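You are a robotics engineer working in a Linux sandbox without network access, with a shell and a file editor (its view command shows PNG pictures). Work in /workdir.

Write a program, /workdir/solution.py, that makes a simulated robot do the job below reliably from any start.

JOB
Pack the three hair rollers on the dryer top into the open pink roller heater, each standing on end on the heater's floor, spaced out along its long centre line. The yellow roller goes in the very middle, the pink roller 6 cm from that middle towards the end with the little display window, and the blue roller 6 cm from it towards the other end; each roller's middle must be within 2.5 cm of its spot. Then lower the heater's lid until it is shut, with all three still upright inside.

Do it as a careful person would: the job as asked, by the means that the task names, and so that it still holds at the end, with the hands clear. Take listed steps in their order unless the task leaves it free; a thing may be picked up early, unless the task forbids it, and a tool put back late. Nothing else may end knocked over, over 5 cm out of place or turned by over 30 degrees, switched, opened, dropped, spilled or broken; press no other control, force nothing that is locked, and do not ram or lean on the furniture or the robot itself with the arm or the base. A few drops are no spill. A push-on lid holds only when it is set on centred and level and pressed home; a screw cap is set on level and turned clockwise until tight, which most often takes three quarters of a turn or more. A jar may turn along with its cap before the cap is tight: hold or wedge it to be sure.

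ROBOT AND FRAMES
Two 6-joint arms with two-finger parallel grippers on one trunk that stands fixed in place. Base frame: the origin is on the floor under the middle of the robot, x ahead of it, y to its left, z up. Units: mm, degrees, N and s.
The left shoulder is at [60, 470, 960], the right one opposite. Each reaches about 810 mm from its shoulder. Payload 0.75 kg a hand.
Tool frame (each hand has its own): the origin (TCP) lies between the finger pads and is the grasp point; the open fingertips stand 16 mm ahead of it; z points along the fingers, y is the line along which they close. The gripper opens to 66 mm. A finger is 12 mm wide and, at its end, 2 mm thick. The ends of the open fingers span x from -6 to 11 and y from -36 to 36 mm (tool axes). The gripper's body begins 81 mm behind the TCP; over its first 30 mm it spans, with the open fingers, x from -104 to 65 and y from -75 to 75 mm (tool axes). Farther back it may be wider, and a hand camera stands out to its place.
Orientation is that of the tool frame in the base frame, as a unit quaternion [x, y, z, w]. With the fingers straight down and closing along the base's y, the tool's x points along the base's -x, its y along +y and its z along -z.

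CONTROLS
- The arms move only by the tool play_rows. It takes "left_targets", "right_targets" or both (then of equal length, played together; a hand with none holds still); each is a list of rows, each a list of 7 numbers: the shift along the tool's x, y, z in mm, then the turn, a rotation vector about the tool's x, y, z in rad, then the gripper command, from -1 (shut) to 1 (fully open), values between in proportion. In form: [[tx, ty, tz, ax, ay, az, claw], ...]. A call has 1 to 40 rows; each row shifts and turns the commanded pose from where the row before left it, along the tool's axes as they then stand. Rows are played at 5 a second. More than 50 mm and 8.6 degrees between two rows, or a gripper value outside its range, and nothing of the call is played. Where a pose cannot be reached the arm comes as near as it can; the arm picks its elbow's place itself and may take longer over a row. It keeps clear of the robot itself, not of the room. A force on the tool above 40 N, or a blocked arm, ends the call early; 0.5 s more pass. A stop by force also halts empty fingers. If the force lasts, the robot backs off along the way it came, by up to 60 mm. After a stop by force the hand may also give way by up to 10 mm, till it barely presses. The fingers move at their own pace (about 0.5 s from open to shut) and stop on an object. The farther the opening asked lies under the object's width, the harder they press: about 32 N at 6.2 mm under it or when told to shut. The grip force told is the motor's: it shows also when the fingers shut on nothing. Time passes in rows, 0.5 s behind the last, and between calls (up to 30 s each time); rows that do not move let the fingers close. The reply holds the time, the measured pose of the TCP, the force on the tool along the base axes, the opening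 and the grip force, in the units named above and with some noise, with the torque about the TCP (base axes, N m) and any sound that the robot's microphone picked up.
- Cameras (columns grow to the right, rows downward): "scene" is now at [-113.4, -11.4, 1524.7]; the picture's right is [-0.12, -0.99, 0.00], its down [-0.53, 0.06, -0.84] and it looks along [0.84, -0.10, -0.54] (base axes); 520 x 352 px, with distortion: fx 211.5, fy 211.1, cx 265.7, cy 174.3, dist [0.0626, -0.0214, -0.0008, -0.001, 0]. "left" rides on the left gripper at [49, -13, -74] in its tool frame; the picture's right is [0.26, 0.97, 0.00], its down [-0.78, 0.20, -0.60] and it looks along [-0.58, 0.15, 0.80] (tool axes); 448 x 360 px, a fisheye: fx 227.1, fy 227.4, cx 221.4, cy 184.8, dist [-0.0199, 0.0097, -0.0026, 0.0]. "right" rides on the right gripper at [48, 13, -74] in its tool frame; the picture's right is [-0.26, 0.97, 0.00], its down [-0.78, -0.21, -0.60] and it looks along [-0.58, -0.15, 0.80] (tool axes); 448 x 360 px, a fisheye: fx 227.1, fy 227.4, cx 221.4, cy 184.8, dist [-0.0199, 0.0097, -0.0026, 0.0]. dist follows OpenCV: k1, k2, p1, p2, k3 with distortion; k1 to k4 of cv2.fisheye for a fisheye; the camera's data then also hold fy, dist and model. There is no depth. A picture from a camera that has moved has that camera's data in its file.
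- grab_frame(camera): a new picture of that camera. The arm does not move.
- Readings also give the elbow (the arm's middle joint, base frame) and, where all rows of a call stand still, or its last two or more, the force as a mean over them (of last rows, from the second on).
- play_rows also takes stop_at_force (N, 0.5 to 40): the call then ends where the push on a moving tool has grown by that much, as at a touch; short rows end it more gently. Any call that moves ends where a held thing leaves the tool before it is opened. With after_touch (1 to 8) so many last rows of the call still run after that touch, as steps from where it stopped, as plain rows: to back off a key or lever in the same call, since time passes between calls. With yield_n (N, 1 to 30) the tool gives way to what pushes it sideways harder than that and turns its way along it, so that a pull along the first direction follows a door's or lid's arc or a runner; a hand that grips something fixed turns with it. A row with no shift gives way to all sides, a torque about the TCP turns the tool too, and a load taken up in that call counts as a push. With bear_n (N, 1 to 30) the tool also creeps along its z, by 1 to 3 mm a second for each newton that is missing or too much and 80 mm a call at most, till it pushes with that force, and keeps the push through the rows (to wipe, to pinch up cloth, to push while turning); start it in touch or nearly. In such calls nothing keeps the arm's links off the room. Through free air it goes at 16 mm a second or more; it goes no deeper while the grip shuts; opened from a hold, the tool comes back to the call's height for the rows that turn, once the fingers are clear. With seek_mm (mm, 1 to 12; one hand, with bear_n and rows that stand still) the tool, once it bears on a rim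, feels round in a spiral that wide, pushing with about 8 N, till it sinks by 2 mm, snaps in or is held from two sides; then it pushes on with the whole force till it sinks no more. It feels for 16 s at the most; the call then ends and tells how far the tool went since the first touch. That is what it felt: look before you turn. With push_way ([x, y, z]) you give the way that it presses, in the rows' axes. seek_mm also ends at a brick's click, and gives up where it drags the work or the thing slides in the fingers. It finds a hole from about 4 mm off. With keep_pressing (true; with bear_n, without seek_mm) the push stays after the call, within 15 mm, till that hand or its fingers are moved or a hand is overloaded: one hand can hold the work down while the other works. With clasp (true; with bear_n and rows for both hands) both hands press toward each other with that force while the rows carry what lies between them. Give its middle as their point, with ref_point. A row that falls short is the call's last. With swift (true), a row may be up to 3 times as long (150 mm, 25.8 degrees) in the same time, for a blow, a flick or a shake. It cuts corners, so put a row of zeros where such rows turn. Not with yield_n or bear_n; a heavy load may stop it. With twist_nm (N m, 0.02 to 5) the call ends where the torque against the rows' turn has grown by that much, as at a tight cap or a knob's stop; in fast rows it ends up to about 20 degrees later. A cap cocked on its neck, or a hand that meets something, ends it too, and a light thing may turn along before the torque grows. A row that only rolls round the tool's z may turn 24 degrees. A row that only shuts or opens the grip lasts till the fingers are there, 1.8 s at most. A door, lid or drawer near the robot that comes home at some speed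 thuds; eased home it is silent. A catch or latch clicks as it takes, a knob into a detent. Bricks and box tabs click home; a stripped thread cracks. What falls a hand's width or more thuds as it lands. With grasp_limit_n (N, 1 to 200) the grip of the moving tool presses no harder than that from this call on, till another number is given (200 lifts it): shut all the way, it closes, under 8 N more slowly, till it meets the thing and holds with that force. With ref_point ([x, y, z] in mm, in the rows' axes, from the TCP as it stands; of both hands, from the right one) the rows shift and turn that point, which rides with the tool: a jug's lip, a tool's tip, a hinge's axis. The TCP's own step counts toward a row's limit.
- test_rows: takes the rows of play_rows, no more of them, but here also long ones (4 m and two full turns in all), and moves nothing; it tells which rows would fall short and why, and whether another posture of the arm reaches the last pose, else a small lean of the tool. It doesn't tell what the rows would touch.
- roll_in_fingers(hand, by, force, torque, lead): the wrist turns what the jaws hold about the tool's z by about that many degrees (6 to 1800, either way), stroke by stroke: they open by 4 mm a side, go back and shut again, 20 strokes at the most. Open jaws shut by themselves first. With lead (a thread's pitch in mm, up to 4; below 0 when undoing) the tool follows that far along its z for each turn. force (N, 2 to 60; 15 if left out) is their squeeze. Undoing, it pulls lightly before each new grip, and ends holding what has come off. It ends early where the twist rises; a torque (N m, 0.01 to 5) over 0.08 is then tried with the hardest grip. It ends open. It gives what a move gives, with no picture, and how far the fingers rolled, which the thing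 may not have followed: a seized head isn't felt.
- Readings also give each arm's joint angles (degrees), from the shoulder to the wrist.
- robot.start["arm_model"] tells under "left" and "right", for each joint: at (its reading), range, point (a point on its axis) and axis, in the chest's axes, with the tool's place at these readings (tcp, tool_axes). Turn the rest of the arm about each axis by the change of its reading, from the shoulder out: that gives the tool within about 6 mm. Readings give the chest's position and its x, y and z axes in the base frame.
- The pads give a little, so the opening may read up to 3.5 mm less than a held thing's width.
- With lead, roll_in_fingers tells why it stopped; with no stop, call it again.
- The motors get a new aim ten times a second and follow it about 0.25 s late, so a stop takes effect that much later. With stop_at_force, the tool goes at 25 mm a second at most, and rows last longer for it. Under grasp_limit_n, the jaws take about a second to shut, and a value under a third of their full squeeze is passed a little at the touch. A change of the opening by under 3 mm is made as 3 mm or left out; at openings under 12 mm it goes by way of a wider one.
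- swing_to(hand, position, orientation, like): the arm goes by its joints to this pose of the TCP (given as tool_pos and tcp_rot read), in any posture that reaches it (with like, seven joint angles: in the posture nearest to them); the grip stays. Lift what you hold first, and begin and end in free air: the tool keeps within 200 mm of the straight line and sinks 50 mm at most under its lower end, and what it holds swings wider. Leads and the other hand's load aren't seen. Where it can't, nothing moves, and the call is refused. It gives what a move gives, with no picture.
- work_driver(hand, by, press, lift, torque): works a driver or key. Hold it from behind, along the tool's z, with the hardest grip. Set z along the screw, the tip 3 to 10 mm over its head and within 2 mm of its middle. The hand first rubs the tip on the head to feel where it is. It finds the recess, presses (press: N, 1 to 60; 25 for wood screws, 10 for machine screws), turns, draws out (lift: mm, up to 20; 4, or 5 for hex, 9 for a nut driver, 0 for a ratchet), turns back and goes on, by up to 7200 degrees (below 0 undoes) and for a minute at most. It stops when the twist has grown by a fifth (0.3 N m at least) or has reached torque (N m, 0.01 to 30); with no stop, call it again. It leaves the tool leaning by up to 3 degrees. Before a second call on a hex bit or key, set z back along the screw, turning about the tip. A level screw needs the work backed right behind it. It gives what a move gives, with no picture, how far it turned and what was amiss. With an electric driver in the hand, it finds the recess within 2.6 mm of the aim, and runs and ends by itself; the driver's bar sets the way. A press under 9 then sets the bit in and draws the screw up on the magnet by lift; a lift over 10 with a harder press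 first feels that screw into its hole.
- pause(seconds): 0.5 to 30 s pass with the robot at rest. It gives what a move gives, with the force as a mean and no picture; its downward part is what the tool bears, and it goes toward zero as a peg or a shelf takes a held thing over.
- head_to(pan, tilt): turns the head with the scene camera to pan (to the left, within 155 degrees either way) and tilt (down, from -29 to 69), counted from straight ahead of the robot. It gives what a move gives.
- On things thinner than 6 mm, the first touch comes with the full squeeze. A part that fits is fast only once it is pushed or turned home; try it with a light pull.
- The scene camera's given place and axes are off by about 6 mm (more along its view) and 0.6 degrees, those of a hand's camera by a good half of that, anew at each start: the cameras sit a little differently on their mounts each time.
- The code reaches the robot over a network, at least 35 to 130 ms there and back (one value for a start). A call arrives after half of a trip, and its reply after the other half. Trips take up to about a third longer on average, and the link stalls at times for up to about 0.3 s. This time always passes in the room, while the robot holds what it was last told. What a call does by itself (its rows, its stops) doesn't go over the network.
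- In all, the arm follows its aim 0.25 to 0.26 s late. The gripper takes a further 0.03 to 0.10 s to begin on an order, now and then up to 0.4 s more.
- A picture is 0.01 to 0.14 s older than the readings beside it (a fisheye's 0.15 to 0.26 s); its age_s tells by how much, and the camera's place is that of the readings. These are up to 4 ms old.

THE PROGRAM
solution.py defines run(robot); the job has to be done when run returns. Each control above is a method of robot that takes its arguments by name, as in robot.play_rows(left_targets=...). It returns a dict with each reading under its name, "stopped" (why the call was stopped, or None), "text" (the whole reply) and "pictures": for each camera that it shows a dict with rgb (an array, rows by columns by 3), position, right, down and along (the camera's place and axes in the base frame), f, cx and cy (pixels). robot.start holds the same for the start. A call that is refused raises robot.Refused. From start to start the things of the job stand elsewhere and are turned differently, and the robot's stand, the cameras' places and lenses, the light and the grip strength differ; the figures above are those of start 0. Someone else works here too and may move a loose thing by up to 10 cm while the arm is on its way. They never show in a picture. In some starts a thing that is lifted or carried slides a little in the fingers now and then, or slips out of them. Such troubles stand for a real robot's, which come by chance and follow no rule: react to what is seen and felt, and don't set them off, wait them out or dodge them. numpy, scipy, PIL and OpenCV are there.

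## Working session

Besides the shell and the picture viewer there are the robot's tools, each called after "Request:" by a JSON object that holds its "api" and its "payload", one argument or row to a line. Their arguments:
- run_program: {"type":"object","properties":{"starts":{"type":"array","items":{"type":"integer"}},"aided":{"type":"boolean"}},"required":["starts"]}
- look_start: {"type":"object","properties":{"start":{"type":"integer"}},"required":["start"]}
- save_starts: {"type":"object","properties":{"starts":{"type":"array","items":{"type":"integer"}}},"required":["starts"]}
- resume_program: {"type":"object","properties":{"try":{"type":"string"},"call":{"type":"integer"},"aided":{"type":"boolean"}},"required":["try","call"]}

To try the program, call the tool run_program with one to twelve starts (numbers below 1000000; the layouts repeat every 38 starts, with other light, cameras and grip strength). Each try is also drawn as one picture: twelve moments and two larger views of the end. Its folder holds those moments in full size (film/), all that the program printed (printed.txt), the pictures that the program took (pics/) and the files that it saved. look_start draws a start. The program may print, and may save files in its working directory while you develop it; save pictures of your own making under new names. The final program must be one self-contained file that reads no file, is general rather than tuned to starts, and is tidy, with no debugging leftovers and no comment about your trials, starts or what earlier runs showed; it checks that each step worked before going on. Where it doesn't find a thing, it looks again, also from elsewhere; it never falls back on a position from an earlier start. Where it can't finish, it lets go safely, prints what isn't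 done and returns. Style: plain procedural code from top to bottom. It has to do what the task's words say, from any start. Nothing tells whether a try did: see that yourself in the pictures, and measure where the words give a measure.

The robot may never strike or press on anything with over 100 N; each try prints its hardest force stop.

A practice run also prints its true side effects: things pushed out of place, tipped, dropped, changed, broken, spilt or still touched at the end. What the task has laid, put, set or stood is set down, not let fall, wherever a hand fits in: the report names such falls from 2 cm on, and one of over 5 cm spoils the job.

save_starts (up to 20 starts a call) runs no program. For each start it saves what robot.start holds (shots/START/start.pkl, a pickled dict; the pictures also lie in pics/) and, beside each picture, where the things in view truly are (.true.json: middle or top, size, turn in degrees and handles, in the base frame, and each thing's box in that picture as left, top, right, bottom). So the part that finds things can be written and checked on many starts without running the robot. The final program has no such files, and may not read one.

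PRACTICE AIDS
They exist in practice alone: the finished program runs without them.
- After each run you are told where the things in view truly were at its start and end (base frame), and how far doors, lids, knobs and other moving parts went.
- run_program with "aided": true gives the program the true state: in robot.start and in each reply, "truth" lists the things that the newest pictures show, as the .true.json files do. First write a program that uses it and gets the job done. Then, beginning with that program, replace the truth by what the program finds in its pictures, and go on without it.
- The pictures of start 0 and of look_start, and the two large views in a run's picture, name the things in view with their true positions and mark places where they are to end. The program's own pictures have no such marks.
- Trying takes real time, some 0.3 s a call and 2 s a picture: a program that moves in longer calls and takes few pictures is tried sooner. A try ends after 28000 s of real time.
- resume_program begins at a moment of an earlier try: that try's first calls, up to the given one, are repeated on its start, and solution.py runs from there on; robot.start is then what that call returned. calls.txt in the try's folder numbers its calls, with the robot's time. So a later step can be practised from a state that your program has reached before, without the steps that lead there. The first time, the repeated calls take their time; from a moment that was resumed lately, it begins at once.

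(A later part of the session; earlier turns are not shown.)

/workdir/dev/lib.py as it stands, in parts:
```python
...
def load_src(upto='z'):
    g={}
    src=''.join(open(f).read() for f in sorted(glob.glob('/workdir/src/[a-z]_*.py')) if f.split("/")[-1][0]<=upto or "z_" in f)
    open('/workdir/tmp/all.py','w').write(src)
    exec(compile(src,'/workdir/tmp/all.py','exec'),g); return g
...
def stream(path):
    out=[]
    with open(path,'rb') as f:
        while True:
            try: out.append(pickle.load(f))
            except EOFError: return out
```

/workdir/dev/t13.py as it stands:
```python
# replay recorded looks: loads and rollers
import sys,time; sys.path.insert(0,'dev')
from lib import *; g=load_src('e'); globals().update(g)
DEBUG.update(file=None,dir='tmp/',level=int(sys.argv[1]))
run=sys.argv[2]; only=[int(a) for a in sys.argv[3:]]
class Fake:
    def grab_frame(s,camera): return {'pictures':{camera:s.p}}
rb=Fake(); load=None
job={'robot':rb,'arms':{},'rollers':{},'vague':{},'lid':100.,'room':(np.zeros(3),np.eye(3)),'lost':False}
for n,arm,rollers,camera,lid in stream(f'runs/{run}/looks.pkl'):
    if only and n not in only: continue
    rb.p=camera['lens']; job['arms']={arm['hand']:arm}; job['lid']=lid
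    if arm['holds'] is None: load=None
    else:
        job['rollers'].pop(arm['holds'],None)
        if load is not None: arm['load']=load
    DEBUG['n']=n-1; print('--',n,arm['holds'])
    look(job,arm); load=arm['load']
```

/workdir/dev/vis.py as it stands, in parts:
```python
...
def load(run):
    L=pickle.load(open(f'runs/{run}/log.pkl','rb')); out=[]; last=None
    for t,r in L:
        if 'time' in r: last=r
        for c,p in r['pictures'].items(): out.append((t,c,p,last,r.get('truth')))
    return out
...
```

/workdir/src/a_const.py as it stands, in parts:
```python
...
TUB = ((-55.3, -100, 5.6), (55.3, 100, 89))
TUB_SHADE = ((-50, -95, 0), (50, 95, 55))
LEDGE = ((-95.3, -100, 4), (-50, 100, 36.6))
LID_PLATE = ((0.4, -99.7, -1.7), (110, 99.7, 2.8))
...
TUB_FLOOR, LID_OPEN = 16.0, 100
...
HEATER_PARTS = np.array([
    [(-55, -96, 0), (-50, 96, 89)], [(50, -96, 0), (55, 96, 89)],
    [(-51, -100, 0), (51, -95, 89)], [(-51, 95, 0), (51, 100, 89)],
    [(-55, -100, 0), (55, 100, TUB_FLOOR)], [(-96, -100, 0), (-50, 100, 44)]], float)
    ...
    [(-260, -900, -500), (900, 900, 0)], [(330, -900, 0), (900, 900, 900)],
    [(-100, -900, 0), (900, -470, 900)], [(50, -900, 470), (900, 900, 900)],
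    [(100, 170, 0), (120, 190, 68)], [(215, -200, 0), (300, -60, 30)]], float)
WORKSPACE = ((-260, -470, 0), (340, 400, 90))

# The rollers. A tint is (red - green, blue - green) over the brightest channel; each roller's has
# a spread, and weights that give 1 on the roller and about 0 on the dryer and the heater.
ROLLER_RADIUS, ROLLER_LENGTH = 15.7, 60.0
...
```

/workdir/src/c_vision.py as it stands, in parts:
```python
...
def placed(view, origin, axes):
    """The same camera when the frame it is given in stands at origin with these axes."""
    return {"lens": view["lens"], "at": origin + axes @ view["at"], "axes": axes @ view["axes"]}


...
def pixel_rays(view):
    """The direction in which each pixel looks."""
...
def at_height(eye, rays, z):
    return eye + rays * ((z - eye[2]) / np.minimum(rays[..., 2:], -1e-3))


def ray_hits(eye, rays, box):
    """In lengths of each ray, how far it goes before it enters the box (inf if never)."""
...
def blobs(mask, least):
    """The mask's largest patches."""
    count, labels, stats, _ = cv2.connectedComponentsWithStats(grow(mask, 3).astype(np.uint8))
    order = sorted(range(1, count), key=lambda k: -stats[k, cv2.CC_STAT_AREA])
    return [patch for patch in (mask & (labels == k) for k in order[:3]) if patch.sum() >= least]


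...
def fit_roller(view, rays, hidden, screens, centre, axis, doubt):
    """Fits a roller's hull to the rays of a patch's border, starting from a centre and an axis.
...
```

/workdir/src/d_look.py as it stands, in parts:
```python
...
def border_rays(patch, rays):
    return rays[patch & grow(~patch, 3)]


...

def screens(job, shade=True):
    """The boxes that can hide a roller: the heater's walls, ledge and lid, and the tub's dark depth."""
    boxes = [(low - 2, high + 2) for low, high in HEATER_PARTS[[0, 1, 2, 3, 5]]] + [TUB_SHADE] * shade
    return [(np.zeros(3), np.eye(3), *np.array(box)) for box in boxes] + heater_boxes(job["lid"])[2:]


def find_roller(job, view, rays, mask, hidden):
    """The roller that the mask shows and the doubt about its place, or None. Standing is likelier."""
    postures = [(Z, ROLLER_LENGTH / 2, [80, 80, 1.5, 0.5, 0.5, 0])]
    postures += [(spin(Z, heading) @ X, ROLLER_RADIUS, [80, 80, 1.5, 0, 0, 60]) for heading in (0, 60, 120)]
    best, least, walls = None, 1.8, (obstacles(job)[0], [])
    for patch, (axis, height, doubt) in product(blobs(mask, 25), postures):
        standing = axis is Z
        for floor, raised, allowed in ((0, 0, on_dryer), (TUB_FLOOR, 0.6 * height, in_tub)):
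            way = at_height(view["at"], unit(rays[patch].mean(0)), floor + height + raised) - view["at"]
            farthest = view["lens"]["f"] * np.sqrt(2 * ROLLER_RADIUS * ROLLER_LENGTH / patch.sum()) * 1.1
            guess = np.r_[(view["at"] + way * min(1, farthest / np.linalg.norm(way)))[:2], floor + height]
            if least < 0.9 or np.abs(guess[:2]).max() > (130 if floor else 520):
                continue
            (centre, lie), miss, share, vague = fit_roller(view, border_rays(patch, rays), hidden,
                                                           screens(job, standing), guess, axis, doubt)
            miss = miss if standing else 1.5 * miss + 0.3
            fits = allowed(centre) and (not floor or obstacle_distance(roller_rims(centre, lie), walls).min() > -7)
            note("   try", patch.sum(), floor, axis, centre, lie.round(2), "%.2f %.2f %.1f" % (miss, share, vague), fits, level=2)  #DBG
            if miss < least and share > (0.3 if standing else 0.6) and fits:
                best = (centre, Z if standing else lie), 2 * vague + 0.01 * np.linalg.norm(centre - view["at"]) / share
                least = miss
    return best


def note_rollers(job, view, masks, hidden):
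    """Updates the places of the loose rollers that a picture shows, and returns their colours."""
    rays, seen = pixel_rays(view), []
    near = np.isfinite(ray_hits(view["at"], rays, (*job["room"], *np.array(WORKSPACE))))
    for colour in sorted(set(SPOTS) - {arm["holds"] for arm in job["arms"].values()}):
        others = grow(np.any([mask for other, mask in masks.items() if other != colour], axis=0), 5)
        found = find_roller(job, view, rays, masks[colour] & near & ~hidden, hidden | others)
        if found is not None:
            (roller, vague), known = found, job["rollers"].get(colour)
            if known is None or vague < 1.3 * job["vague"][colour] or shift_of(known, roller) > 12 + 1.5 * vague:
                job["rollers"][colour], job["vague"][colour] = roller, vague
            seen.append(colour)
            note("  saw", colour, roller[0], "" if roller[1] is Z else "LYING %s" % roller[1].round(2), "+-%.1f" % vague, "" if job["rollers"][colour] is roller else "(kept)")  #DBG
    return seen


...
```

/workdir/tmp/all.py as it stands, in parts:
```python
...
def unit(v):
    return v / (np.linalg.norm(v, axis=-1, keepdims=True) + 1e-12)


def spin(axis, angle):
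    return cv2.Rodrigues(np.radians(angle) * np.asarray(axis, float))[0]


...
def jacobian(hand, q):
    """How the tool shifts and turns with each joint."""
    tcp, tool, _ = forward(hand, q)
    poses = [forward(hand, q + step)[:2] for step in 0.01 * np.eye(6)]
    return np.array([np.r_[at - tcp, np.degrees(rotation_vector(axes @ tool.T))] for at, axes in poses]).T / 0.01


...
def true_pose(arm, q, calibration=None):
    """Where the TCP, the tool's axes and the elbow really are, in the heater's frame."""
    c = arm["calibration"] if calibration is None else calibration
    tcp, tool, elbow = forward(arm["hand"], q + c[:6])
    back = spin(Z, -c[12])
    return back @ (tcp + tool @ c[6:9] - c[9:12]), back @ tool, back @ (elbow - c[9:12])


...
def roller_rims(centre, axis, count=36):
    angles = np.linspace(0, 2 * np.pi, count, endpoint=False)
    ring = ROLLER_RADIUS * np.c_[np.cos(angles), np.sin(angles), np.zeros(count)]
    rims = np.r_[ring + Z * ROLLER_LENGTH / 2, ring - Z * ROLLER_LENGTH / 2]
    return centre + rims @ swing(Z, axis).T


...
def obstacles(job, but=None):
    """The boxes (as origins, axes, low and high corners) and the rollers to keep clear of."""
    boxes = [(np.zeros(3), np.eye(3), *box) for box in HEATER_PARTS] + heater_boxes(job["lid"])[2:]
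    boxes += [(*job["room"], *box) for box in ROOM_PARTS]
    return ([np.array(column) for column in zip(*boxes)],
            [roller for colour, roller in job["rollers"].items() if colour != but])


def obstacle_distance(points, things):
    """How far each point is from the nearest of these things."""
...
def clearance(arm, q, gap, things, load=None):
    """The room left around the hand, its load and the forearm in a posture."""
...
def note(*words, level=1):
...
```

View /workdir/tmp/m.png

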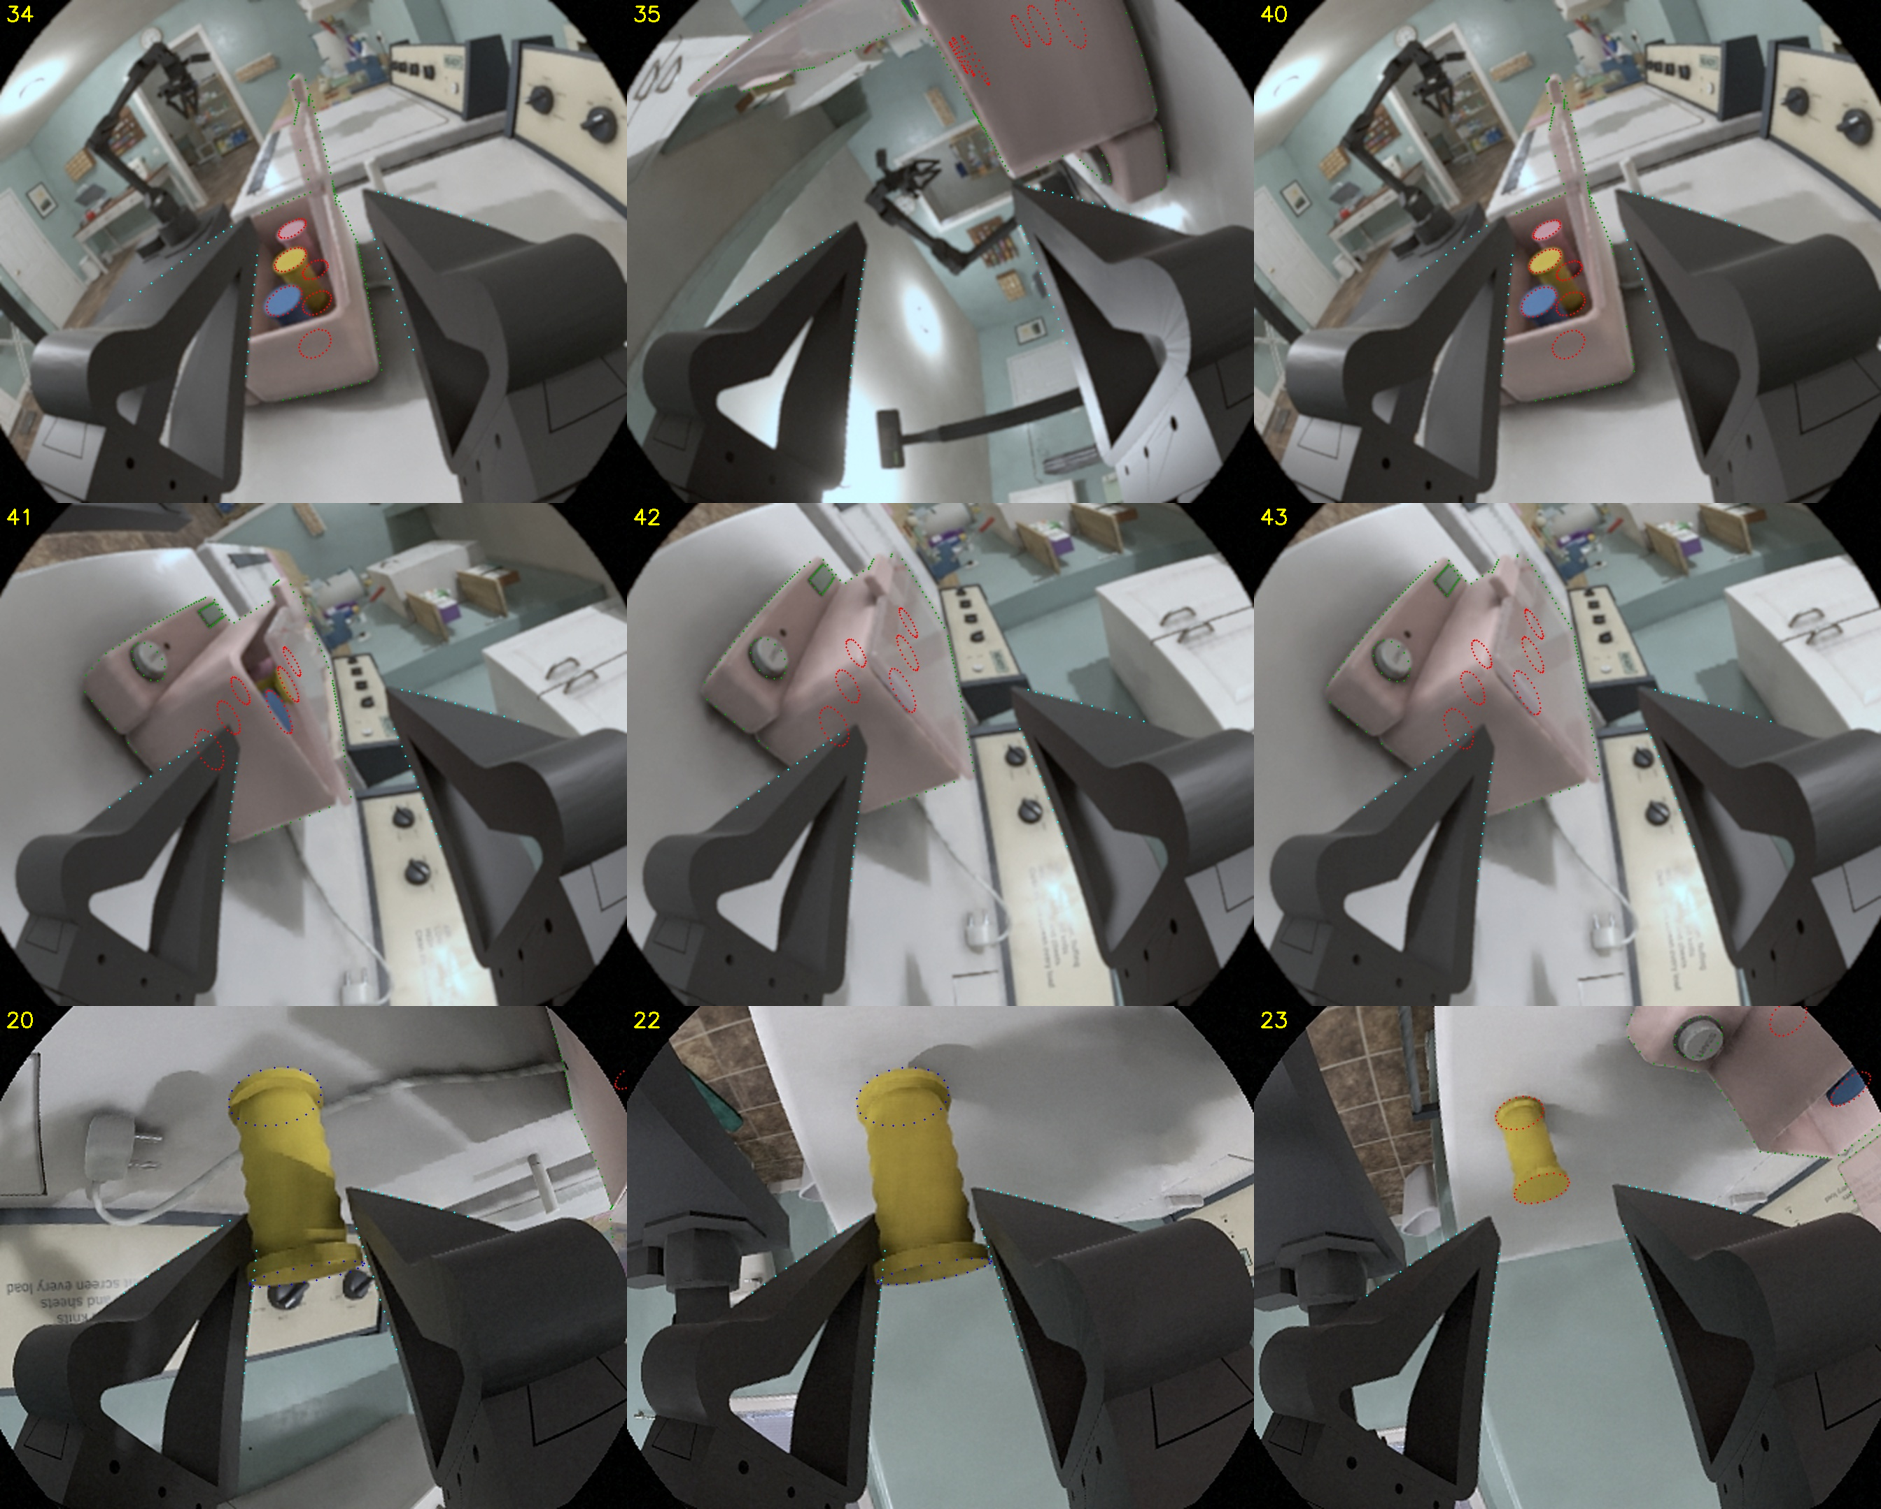

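```bash
cd /workdir && export OMP_NUM_THREADS=1 && cat dev/lib.py | head -60; python3 - <<'E'
import sys,glob,json; sys.path.insert(0,'/workdir/dev')
from lib import *; g=load_src('g'); globals().update(g)
L={l[0]:l for l in stream('runs/012_start7/looks.pkl')}
_,arm,rollers,camera,lid=L[23]
job={'arms':{},'rollers':dict(rollers),'vague':{},'lid':100.,'room':(np.zeros(3),np.eye(3)),'lost':False}
print(rollers, arm['q'], arm['load'])
th=obstacles(job)
for q in (arm['q'],arm['home']):
    print(clearance(arm,q,39,th), true_pose(arm,q))
import collections
C=collections.Counter()
for f in sorted(glob.glob('shots/*/pics/*scene*.true.json')):
    d=json.load(open(f)); T={t['name']:t for t in (d if isinstance(d,list) else d['things'])}
    C[str([(k,T[k].get('middle'),T[k].get('size'),T[k].get('turn')) for k in T if 'cord' in k or 'plug' in k or k=='roller heater'])]+=1
for k,v in C.items(): print(v,k)
E
```

```text
import glob, pickle, json, numpy as np
def load_src(upto='z'):
    g={}
    src=''.join(open(f).read() for f in sorted(glob.glob('/workdir/src/[a-z]_*.py')) if f.split("/")[-1][0]<=upto or "z_" in f)
    open('/workdir/tmp/all.py','w').write(src)
    exec(compile(src,'/workdir/tmp/all.py','exec'),g); return g
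np.set_printoptions(precision=1,suppress=True,linewidth=200)
def truth(s):
    T=json.load(open(f'/workdir/shots/{s}/pics/000_scene.true.json'))['things']
    H=np.array([t for t in T if t['name']=='roller heater lid'][0]['pivot'])-[55,0,94]
    return H,[np.array(t['centre'])-H for t in T if t['name']=='hair roller']

def stream(path):
    out=[]
    with open(path,'rb') as f:
        while True:
            try: out.append(pickle.load(f))
            except EOFError: return out
{'pink': (array([ 1.3, 52.1, 48. ]), array([0., 0., 1.])), 'blue': (array([  0.9, -46.9,  46.9]), array([0., 0., 1.]))} [ 71.4  60.2  16.4 -41.9 121.4 118.1] None
74.35416790964808 (array([-162.6, -101.1,  119.8]), array([[-0.3,  0.9,  0.4],
       [ 0.7,  0.4, -0.6],
       [-0.7,  0.1, -0.7]]), array([-330.6, -264.6,  200.1]))
-25.736240537191406 (array([-188.4, -510.2,  246.1]), array([[-1. ,  0. , -0.1],
       [ 0. ,  1. ,  0. ],
       [ 0.1,  0. , -1. ]]), array([-459.4, -515.1,  351.7]))
37 []
1 [('roller heater', None, [200.0, 150.0, 89.0], None)]
```

```bash
cd /workdir && export OMP_NUM_THREADS=1 && python3 - <<'E'
import sys,glob,json; sys.path.insert(0,'/workdir/dev')
from lib import *; g=load_src('g'); globals().update(g)
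R=[]
for f in sorted(glob.glob('runs/01[12]*/moves.pkl')):
    for m in stream(f):
        hand,sent,start,turned,q,here,lead,way,touching,pos,rot,F=m
        if not touching: R.append((f[5:17],hand,*q,np.linalg.norm(F),*F,*way))
A=np.array([r[2:] for r in R])
for lo,hi in ((0,20),(20,25),(25,30),(30,35),(35,40),(40,50),(50,60),(60,80),(80,150)):
    s=A[(A[:,2]>=lo)&(A[:,2]<hi)]
    if len(s): print(lo,hi,len(s),'median %.0f 90%% %.0f max %.0f'%(np.median(s[:,6]),np.percentile(s[:,6],90),s[:,6].max()))
for r in sorted(R,key=lambda r:-r[8])[:14]: print(r[0],r[1],np.array(r[2:8]).round(0),np.array(r[8:12]).round(0),r[12:])
E
grep -n -B3 STOPPED runs/012_start9/log.txt | cut -c1-330 | head -24
```

```text
0 20 28 median 24 90% 34 max 37
20 25 20 median 31 90% 37 max 38
25 30 45 median 30 90% 35 max 38
30 35 40 median 14 90% 27 max 29
35 40 31 median 17 90% 30 max 32
40 50 46 median 24 90% 27 max 29
50 60 51 median 22 90% 24 max 26
60 80 47 median 12 90% 20 max 22
80 150 41 median 9 90% 18 max 19
011_start14/ right [ 49.  57.  24. -21.  88.  60.] [38. 24. 28.  7.] (np.float64(-1.0), np.float64(-1.0), np.float64(1.0), np.float64(1.0), np.float64(-1.0), np.float64(1.0))
012_start7/m right [ 47.  55.  27.   3.  72. -16.] [38. 25. 27.  8.] (np.float64(1.0), np.float64(-1.0), np.float64(1.0), np.float64(-1.0), np.float64(-1.0), np.float64(-1.0))
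011_start14/ left [-52.  58.  21.  24.  86. -60.] [ 37.  22. -29.   7.] (np.float64(1.0), np.float64(-1.0), np.float64(1.0), np.float64(-1.0), np.float64(-1.0), np.float64(-1.0))
011_start1/m right [ 46.  57.  23. -17.  75.  35.] [37. 25. 26.  7.] (np.float64(-1.0), np.float64(-1.0), np.float64(1.0), np.float64(-1.0), np.float64(-1.0), np.float64(1.0))
012_start9/m left [-55.  54.  18.  22.  76. -32.] [ 37.  21. -28.  11.] (np.float64(-1.0), np.float64(-1.0), np.float64(-1.0), np.float64(1.0), np.float64(1.0), np.float64(-1.0))
012_start1/m right [ 43.  57.  22. -10.  75.  22.] [37. 26. 25.  7.] (np.float64(-1.0), np.float64(-1.0), np.float64(1.0), np.float64(-1.0), np.float64(-1.0), np.float64(1.0))
011_start14/ left [-52.  57.  26.  24.  83. -62.] [ 37.  21. -29.   6.] (np.float64(1.0), np.float64(-1.0), np.float64(1.0), np.float64(1.0), np.float64(-1.0), np.float64(-1.0))
011_start1/m right [ 45.  57.  25. -17.  73.  35.] [37. 26. 26.  6.] (np.float64(-1.0), np.float64(-1.0), np.float64(1.0), np.float64(-1.0), np.float64(-1.0), np.float64(1.0))
012_start9/m right [ 31.  45.  29.   7.  78. -10.] [ 36. -28. -17. -14.] (np.float64(1.0), np.float64(1.0), np.float64(-1.0), np.float64(-1.0), np.float64(1.0), np.float64(1.0))
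012_start9/m right [ 59.  57.  16. -39.  84.  66.] [ 36. -16. -29. -13.] (np.float64(1.0), np.float64(1.0), np.float64(-1.0), np.float64(-1.0), np.float64(-1.0), np.float64(1.0))
012_start9/m right [ 30.  45.  29.   7.  78. -11.] [ 36. -28. -17. -14.] (np.float64(1.0), np.float64(1.0), np.float64(-1.0), np.float64(-1.0), np.float64(1.0), np.float64(1.0))
012_start9/m right [ 31.  45.  29.   7.  78. -10.] [ 35. -28. -17. -14.] (np.float64(1.0), np.float64(1.0), np.float64(-1.0), np.float64(-1.0), np.float64(1.0), np.float64(1.0))
012_start9/m left [-54.  60.  22.  23.  71. -34.] [ 35.  21. -28.   6.] (np.float64(-1.0), np.float64(-1.0), np.float64(1.0), np.float64(1.0), np.float64(-1.0), np.float64(-1.0))
012_start1/m right [ 44.  57.  24. -10.  73.  23.] [35. 25. 24.  6.] (np.float64(1.0), np.float64(-1.0), np.float64(1.0), np.float64(-1.0), np.float64(-1.0), np.float64(1.0))
127-  look right  28/30 shift [0.1 0.4 0. ] cal [  0.    0.1   0.2  -0.8   0.8  -3.3   0.6   0.2  -0.7 488.7  36.4 913.7  -0.5]
128-  load z 72 moved [-0.8 -0.4  0.5] tilt 0.5 miss 0.66 share 0.12
129-  (dbg 19)
130:STOPPED stopped in row 4 (right hand): the force on the tool passed its limit at 40 N (the readings are from after the stop); the commanded pose is now the measured one time: 119.4
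--
161-  look right  38/39 shift [ 0.3 -0.6 -0.1] cal [ -0.    0.1   0.2  -0.9   0.8  -3.2   0.4   0.3  -0.7 489.   36.8 913.5  -0.5]
162-  load z 65 moved [-0.1 -0.   0.4] tilt 0.1 miss 0.12 share 0.12
163-  (dbg 21)
164:STOPPED stopped in row 6 (right hand): the force on the tool passed its limit at 40 N (the readings are from after the stop); the commanded pose is now the measured one time: 128.8
--
199-  look right  37/38 shift [ 0.1 -0.5  0.1] cal [ -0.    0.2   0.2  -0.8   0.8  -3.2   0.4   0.3  -0.6 489.1  36.9 913.1  -0.5]
200-  load z 67 moved [-0.1 -0.2  0.4] tilt 0.0 miss 0.08 share 0.09
201-  (dbg 23)
202:STOPPED stopped in row 7 (right hand): the force on the tool passed its limit at 40 N (the readings are from after the stop); the commanded pose is now the measured one time: 141.3
--
224-stopped in row 7 (right hand): the force on the tool passed its limit at 40 N (the readings are from after the stop); the commanded pose is now the measured one
225-setting 0.4 (array([  0., -56.,  16.]), -10, 0)
226-  travel 0 vias, enough 9
227:STOPPED stopped in row 7 (right hand): the force on the tool passed its limit at 40 N (the readings are from after the stop); the commanded pose is now the measured one time: 144.5
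```

```bash
cd /workdir && export OMP_NUM_THREADS=1 && python3 - <<'E'
import sys,glob,json; sys.path.insert(0,'/workdir/dev')
from lib import *; g=load_src('g'); globals().update(g)
D={}
for f in sorted(glob.glob('runs/01[12]*/moves.pkl')):
    for m in stream(f):
        hand,sent,start,turned,q,here,lead,way,touching,pos,rot,F=m
        if not touching and (np.abs(q-turned)[1:3]>0.3).all():
            J=jacobian(hand,q); J=np.r_[J[:3]/1000/np.radians(1),J[3:]]
            D.setdefault((f[5:16],hand),[]).append((J,way,np.array(F),q))
def pred(J,tau,lam,w):
    W=np.diag([1,1,1,w,w,w]); Jw=W@J
    return np.linalg.solve(Jw@Jw.T+lam**2*np.eye(6),Jw@tau)[:3]
keys=[k for k in D if len(D[k])>8]
def res(x):
    return np.concatenate([pred(J,way*np.r_[x[2],x[6+2*i:8+2*i],x[3:6]],x[0],x[1])-F for i,k in enumerate(keys) for J,way,F,q in D[k]])
x0=np.r_[0.03,1,1,.1,.1,.1,[2.5,.7]*len(keys)]
r=least_squares(res,x0,loss='soft_l1'); np.set_printoptions(precision=3)
print(r.x[:6],np.sqrt((res(r.x)**2).mean()))
for i,k in enumerate(keys):
    tau=np.r_[r.x[2],r.x[6+2*i:8+2*i],r.x[3:6]]
    out=[]
    for e in (12,16,20,24,28,32,36,45):
        q=np.array([45,68-e/2,e,-15,80,30.]); J=jacobian('right',q); J=np.r_[J[:3]/1000/np.radians(1),J[3:]]
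        out.append('%d:%.0f(%.0f,%.0f)'%(e,*[np.linalg.norm(pred(J,tau*w,r.x[0],r.x[1])) for w in ([1,1,-1,0,1,0],[0,1,0,0,0,0],[0,0,1,0,0,0])]))
    print(k,len(D[k]),tau[1:3],*out)
E
grep -A3 "^stopped in row" runs/012_start9/log.txt | grep -E "move|travel" | cut -c1-200; cat dev/t16.py
```

```text
[   0.044 -126.921   -0.247    0.056   -0.237   -0.119] 4.559738522678241
('011_start1/', 'right') 69 [-3.    -1.699] 12:27(13,14) 16:30(14,15) 20:31(15,16) 24:31(15,16) 28:30(14,15) 32:28(14,14) 36:27(13,14) 45:24(12,12)
('011_start14', 'left') 21 [-2.757 -1.865] 12:28(12,15) 16:31(13,17) 20:32(14,17) 24:31(13,17) 28:30(13,17) 32:29(12,16) 36:27(12,15) 45:24(11,13)
('011_start14', 'right') 20 [-2.831 -1.956] 12:29(12,16) 16:32(14,18) 20:33(14,18) 24:32(14,18) 28:31(13,17) 32:30(13,17) 36:28(12,16) 45:25(11,14)
('012_start1/', 'right') 57 [-2.913 -1.788] 12:28(13,15) 16:31(14,16) 20:32(14,17) 24:31(14,16) 28:30(14,16) 32:29(13,15) 36:27(13,14) 45:24(11,13)
('012_start20', 'right') 57 [-2.84  -2.064] 12:30(12,17) 16:33(14,19) 20:34(14,19) 24:33(14,19) 28:32(13,18) 32:31(13,18) 36:29(12,17) 45:26(11,15)
('012_start7/', 'left') 11 [-2.336 -1.65 ] 12:24(10,14) 16:27(11,15) 20:28(11,15) 24:27(11,15) 28:26(11,15) 32:25(11,14) 36:24(10,13) 45:21(9,12)
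('012_start7/', 'right') 17 [-2.726 -2.065] 12:29(12,17) 16:32(13,19) 20:33(13,19) 24:33(13,19) 28:32(13,18) 32:30(12,18) 36:29(12,17) 45:25(11,15)
('012_start9/', 'right') 30 [-3.018 -2.223] 12:32(13,18) 16:35(14,20) 20:36(15,21) 24:36(15,20) 28:34(14,20) 32:33(14,19) 36:31(13,18) 45:28(12,16)
('012_start9/', 'left') 23 [-2.681 -1.737] 12:26(12,14) 16:29(13,16) 20:30(13,16) 24:30(13,16) 28:29(13,15) 32:27(12,15) 36:26(12,14) 45:23(11,12)
  travel 0 vias, enough 10
  move right 5 t 122.1 at [-13.1 -51.7 160.7] err [ 1.1  1.9 -3.1] dq [-0.01, 1.44, -2.2, 0.12, 0.91, -0.71] gap 29.6 F [-1.9, -4.3, -10.2]
  travel 0 vias, enough 4
  move right 5 t 131.5 at [-15.8 -53.7 160.8] err [-1.8  0.  -3. ] dq [0.18, 0.11, 0.25, -0.08, 0.37, -0.06] gap 29.6 F [-0.1, -1.6, -10.4]
  travel 0 vias, enough 9
  travel 2 vias, enough 22
  move right 18 t 151.3 at [-140.9 -165.1  100.9] err [ 0.5  1.9 -3.9] dq [0.01, 0.84, -0.64, 0.07, 0.2, 0.02] gap 29.6 F [5.5, 8.0, -3.4]
import sys,time; sys.path.insert(0,'dev')
from lib import *; g=load_src('f'); globals().update(g)
d=pickle.load(open('shots/0/start.pkl','rb'))
for H in ((540,-110),(490,40),(490,-10),(490,-160)):
  job={'arms':{h:new_arm(d,h,np.r_[H,915,0]) for h in SHOULDERS},'rollers':{},'vague':{},'lid':100,'room':(np.zeros(3),np.eye(3))}
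  for c in SPOTS:
    out=[]
    for h,arm in job['arms'].items():
        for lean in range(20,50,5):
            sc,st=best_setting(job,arm,c,load_at(lean),tub_places(c),(0,))
            if st is not None and sc>-3:
                q=over(arm,*standing_pose(load_at(lean),*st),0); out.append('%s%d:%.1f h%d c%.0f b%.0f'%(h[0],lean,sc,st[1],clearance(arm,q,RELEASE_GAP,obstacles(job)),q[2]))
    print(H,c,*out,sep=' | ')
    job['rollers'][c]=(np.r_[SPOTS[c]*50/60,46],Z)
```

```bash
cd /workdir && export OMP_NUM_THREADS=1 && cat > dev/t20.py <<'E'
import sys; sys.path.insert(0,'/workdir/dev')
from lib import *; from mont import mont; g=load_src('g'); globals().update(g)
def V(run,n):
    L={l[0]:l for l in stream(f'runs/{run}/looks.pkl')}
    _,arm,rollers,camera,lid=L[n]
    a2=L[n+1][1] if n+1 in L and L[n+1][1]['hand']==arm['hand'] else arm
    return placed(camera,*true_pose(arm,arm['q'],a2['calibration'])[:2])
def rays(v,px,ox,oy):
    R=pixel_rays(v); return np.array([R[int((y-oy)/1.4),int((x-ox)/1.4)] for x,y in px])
A=V('012_start20',16); B=V('012_start9',35); C=V('012_start20',3)
ra=rays(A,[(1140,74),(1100,72),(1060,62),(1010,54),(960,56),(920,64),(870,85),(820,117),(770,152),(730,178),(700,184),(685,165),(712,100)],627,0)
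rb=rays(B,[(1130,1067),(1090,1058),(1040,1053),(990,1053),(950,1057),(900,1068),(850,1092),(800,1125),(760,1160),(720,1200),(690,1220),(665,1215),(655,1190),(675,1145)],627,1006)
rc=rays(C,[(440,133),(410,134),(380,138),(350,147),(320,161),(295,177),(270,198),(250,215)],0,0)
print(A['at'],B['at'],C['at'])
def curve(r): 
    t=np.linspace(0,len(r)-1,400); return unit(np.array([np.interp(t,range(len(r)),r[:,k]) for k in range(3)]).T)
cb=curve(rb); cc=curve(rc)
for r in ra:
    zs=np.arange(-5,40,.5); P=np.array([at_height(A['at'],r,z) for z in zs])
    e=np.array([np.linalg.norm(np.cross(p-B['at'],cb),axis=1).min() for p in P]); k=e.argmin()
    e2=np.array([np.linalg.norm(np.cross(p-C['at'],cc),axis=1).min() for p in P]); k2=e2.argmin()
    print(P[k],'%.1f'%e[k],P[k2],'%.1f'%e2[k2])
E
python3 dev/t20.py; python3 - <<'E'
import sys; sys.path.insert(0,'/workdir/dev')
from lib import *
import re,glob
for f in sorted(glob.glob('/workdir/shots/*/pics/*.true.json')):
    for t in json.load(open(f))['things']:
        if 'cord' in t['name'] or 'plug' in t['name']: print(f,t)
E
```

```text
[ 108.5 -187.3  142.2] [  92.4 -207.5   59.5] [  11.4 -227.5  210.1]
[60.2 -3.4 13.5] 0.0 [ 69.9 -40.5  39.5] 7.2
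[ 86.3 -10.5   5.5] 0.4 [ 87.8 -22.8  15. ] 0.0
[107.3 -33.8   4.5] 0.3 [107.3 -30.5   1.5] 0.1
[129.9 -60.2   5.5] 0.1 [129.7 -61.1   6.5] 0.0
[152.6 -77.2   5.5] 0.2 [148.1 -88.5  19.5] 0.1
[169.6 -90.3   8. ] 0.3 [ 158.6 -107.7   32. ] 0.1
[ 194.3 -103.7   13.5] 0.3 [ 185.6 -112.2   26.5] 0.0
[ 223.2 -115.8   21.5] 0.1 [ 232.2 -110.1   12. ] 0.0
[ 253.  -130.5   31.5] 0.2 [ 242.6 -134.6   39.5] 7.4
[ 281.3 -146.    37.5] 0.3 [ 278.  -146.8   39.5] 37.2
[ 314.1 -160.3   27. ] 0.6 [ 291.8 -163.3   39.5] 56.7
[ 280.1 -177.    35.5] 10.2 [ 273.6 -177.4   39.5] 58.1
[ 236.8 -175.    22.5] 0.2 [ 218.5 -176.8   39.5] 38.8
```

```bash
cd /workdir && export OMP_NUM_THREADS=1 && python3 - <<'E'
import sys; sys.path.insert(0,'dev'); from ed import sub
sub('a_const.py','[(-100, -900, 0), (900, -470, 900)]','[(-40, -900, 0), (900, -470, 900)]')
sub('a_const.py','''TUB_SHADE = ((-50, -95, 0), (50, 95, 55))
''','')
sub('a_const.py','''WORKSPACE = ((-260, -470, 0), (340, 400, 90))
''','''WORKSPACE = ((-260, -470, 0), (340, 400, 90))
# Where a standing roller's foot may not show: in the tub's dark depth and behind the cord.
SHADES = [((-50, -95, 0), (50, 95, 55)), ((55, -200, 0), (300, 30, 14))]
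''')
sub('d_look.py','''def screens(job, shade=True):
    """The boxes that can hide a roller: the heater's walls, ledge and lid, and the tub's dark depth."""
    boxes = [(low - 2, high + 2) for low, high in HEATER_PARTS[[0, 1, 2, 3, 5]]] + [TUB_SHADE] * shade''','''def screens(job, standing=True):
    """The boxes that can hide a roller: the heater's walls, ledge and lid, and the shades."""
    boxes = [(low - 2, high + 2) for low, high in HEATER_PARTS[[0, 1, 2, 3, 5]]] + SHADES * standing''')
s=open('src/d_look.py').read()
a=s.index('def find_roller'); b=s.index('def note_rollers')
s=s[:a]+'''def find_roller(job, view, rays, patch, hidden):
    """The roller that a patch shows and the doubt about its place, or None. Standing is likelier."""
    farthest = 1.1 * view["lens"]["f"] * np.sqrt(2 * ROLLER_RADIUS * ROLLER_LENGTH / patch.sum())
    slack = 3.0 if farthest < 250 else 1.5
    postures = [(Z, ROLLER_LENGTH / 2, [80, 80, slack, slack / 3, slack / 3, 0])]
    postures += [(spin(Z, heading) @ X, ROLLER_RADIUS, [80, 80, slack, 0, 0, 60]) for heading in (0, 60, 120)]
    best, least, walls = None, 1.8, (obstacles(job)[0], [])
    for axis, height, doubt in postures:
        standing = axis is Z
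        for floor, raised, allowed in ((0, 0, on_dryer), (TUB_FLOOR, 0.6 * height, in_tub)):
            way = at_height(view["at"], unit(rays[patch].mean(0)), floor + height + raised) - view["at"]
            guess = np.r_[(view["at"] + way * min(1, farthest / np.linalg.norm(way)))[:2], floor + height]
            if least < 0.9 or np.abs(guess[:2]).max() > (130 if floor else 520):
                continue
            (centre, lie), miss, share, vague = fit_roller(view, border_rays(patch, rays), hidden,
                                                           screens(job, standing), guess, axis, doubt)
            miss = miss if standing else 1.5 * miss + 0.3
            fits = allowed(centre) and (not floor or obstacle_distance(roller_rims(centre, lie), walls).min() > -7)
            note("   try", patch.sum(), floor, axis, centre, lie.round(2), "%.2f %.2f %.1f" % (miss, share, vague), fits, level=2)  #DBG
            if miss < least and share > (0.3 if standing else 0.6) and fits:
                vague = 2 * vague + 0.01 * np.linalg.norm(centre - view["at"]) / share
                best, least = ((centre, Z if standing else lie), vague), miss
    return best


'''+s[b:]
open('src/d_look.py','w').write(s)
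sub('d_look.py','''        found = find_roller(job, view, rays, masks[colour] & near & ~hidden, hidden | others)
        if found is not None:
''','''        fits = (find_roller(job, view, rays, patch, hidden | others) for patch in blobs(masks[colour] & near, 25))
        found = next(filter(None, fits), None)
        if found is not None:
''')
sub('d_look.py','''    near = np.isfinite(ray_hits(view["at"], rays, (*job["room"], *np.array(WORKSPACE))))''','''    near = np.isfinite(ray_hits(view["at"], rays, (*job["room"], *np.array(WORKSPACE)))) & ~hidden''')
E
python3 dev/t13.py 2 012_start20 3 16 17 18 20 40 41| grep -E "^--|saw yel|try.* 0 \[0. 0. 1" | cut -c1-150;  python3 dev/t13.py 2 012_start9 3 33 34 35 37 38 40 42| grep -E "^--|saw yel|try.* 0 \[0. 0. 1" | cut -c1-150; python3 dev/t13.py 1 012_start1 1 11 12 17 18 19| grep -E "^--|saw yel|try.* 0 \[0. 0. 1" | cut -c1-150; python3 dev/t13.py 1 012_start7 10 13 18 19| grep -E "^--|saw yel|try.* 0 \[0. 0. 1" | cut -c1-150
```

```text
-- 3 None
   try 47 0 [0. 0. 1.] [  14.5 -174.8   30. ] [ 0. -0.  1.] 0.19 0.16 1.9 True
   try 966 0 [0. 0. 1.] [176.5 -73.1  29.7] [-0.  0.  1.] 0.14 0.53 2.8 True
  saw yellow [176.5 -73.1  29.7]  +-11.0 
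-- 16 None
   try 2722 0 [0. 0. 1.] [175.2 -73.4  28.7] [-0.  0.  1.] 0.20 0.53 2.1 True
  saw yellow [175.2 -73.4  28.7]  +-7.5 
-- 17 None
   try 676 0 [0. 0. 1.] [  0.4 -24.4  31. ] [0. 0. 1.] 1.82 0.22 3.0 False
   try 977 0 [0. 0. 1.] [ 6.4 78.4 33.7] [-0.  0.  1.] 4.03 0.41 3.1 False
   try 937 0 [0. 0. 1.] [175.7 -73.2  29.8] [-0. -0.  1.] 0.15 0.53 2.8 True
  saw yellow [175.7 -73.2  29.8]  +-11.1 (kept)
-- 18 None
   try 2677 0 [0. 0. 1.] [176.1 -71.4  29. ] [-0. -0.  1.] 0.15 0.50 2.1 True
  saw yellow [176.1 -71.4  29. ]  +-7.7 
-- 20 None
   try 2730 0 [0. 0. 1.] [176.1 -71.1  28.8] [-0.  0.  1.] 0.18 0.50 2.1 True
  saw yellow [176.1 -71.1  28.8]  +-7.7 
-- 40 None
   try 1001 0 [0. 0. 1.] [174.  -74.4  29.5] [-0. -0.  1.] 0.25 0.34 2.8 True
  saw yellow [174.  -74.4  29.5]  +-13.7 (kept)
-- 41 None
   try 2774 0 [0. 0. 1.] [175.1 -71.9  28.6] [-0.  0.  1.] 0.25 0.50 2.4 True
  saw yellow [175.1 -71.9  28.6]  +-8.2 
-- 3 None
   try 1344 0 [0. 0. 1.] [  41.2 -162.6   30.9] [ 0. -0.  1.] 0.32 0.56 1.5 True
   try 944 0 [0. 0. 1.] [166.  -63.9  29.7] [ 0. -0.  1.] 0.31 0.50 2.6 True
  saw yellow [166.  -63.9  29.7]  +-10.9 
-- 33 None
   try 268 0 [0. 0. 1.] [251.2 827.   34.5] [ 0. -0.  1.] 8.83 1.00 40.6 False
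   try 3728 0 [0. 0. 1.] [151.1 -77.5  29.6] [-0. -0.  1.] 0.79 0.28 13.8 True
   try 261 0 [0. 0. 1.] [168.4 -57.   25.7] [-0.  0.  1.] 70.14 0.53 4.4 True
-- 34 None
   try 762 0 [0. 0. 1.] [  7.9 -23.2  30.6] [-0. -0.  1.] 1.87 0.12 5.8 False
   try 1103 0 [0. 0. 1.] [ 6.2 61.6 32.5] [-0.  0.  1.] 8.08 0.25 2.8 False
   try 973 0 [0. 0. 1.] [163.4 -67.1  29.2] [ 0. -0.  1.] 0.31 0.53 2.7 True
  saw yellow [163.4 -67.1  29.2]  +-10.8 
-- 35 None
   try 2578 0 [0. 0. 1.] [166.3 -62.7  28.8] [-0. -0.  1.] 0.71 0.50 2.9 True
  saw yellow [166.3 -62.7  28.8]  +-9.2 
-- 37 None
   try 2591 0 [0. 0. 1.] [164.4 -65.2  28.9] [-0. -0.  1.] 0.69 0.50 2.6 True
  saw yellow [164.4 -65.2  28.9]  +-8.5 
-- 38 None
   try 275 0 [0. 0. 1.] [244.  768.9  35.2] [ 0. -0.  1.] 8.40 1.00 41.4 False
   try 4137 0 [0. 0. 1.] [162.2 -67.1  28.7] [ 0. -0.  1.] 0.61 0.50 1.7 True
  saw yellow [162.2 -67.1  28.7]  +-6.0 
-- 40 None
   try 2585 0 [0. 0. 1.] [164.1 -65.1  28.4] [-0. -0.  1.] 0.65 0.50 2.8 True
  saw yellow [164.1 -65.1  28.4]  +-8.9 (kept)
-- 42 None
   try 2614 0 [0. 0. 1.] [170.8 -54.8  28.9] [-0.  0.  1.] 0.53 0.50 3.1 True
  saw yellow [170.8 -54.8  28.9]  +-9.7 (kept)
-- 1 None
-- 11 None
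  saw yellow [153.5 -78.7  28.9]  +-21.0 
-- 12 None
  saw yellow [146.7 -79.7  27.6]  +-24.6 
-- 17 None
  saw yellow [150.8 -80.7  29. ]  +-6.2 
-- 18 None
  saw yellow [150.8 -80.2  29.2]  +-6.9 
-- 19 None
  saw yellow [151.8 -77.5  29.2]  +-4.1 
-- 10 None
-- 13 None
  saw yellow [ 162.9 -124.4   33.7]  +-8.3 
-- 18 None
  saw yellow [ 164.1 -123.5   32.2]  +-6.7 
-- 19 None
  saw yellow [ 164.3 -123.4   31.8]  +-4.2 
```

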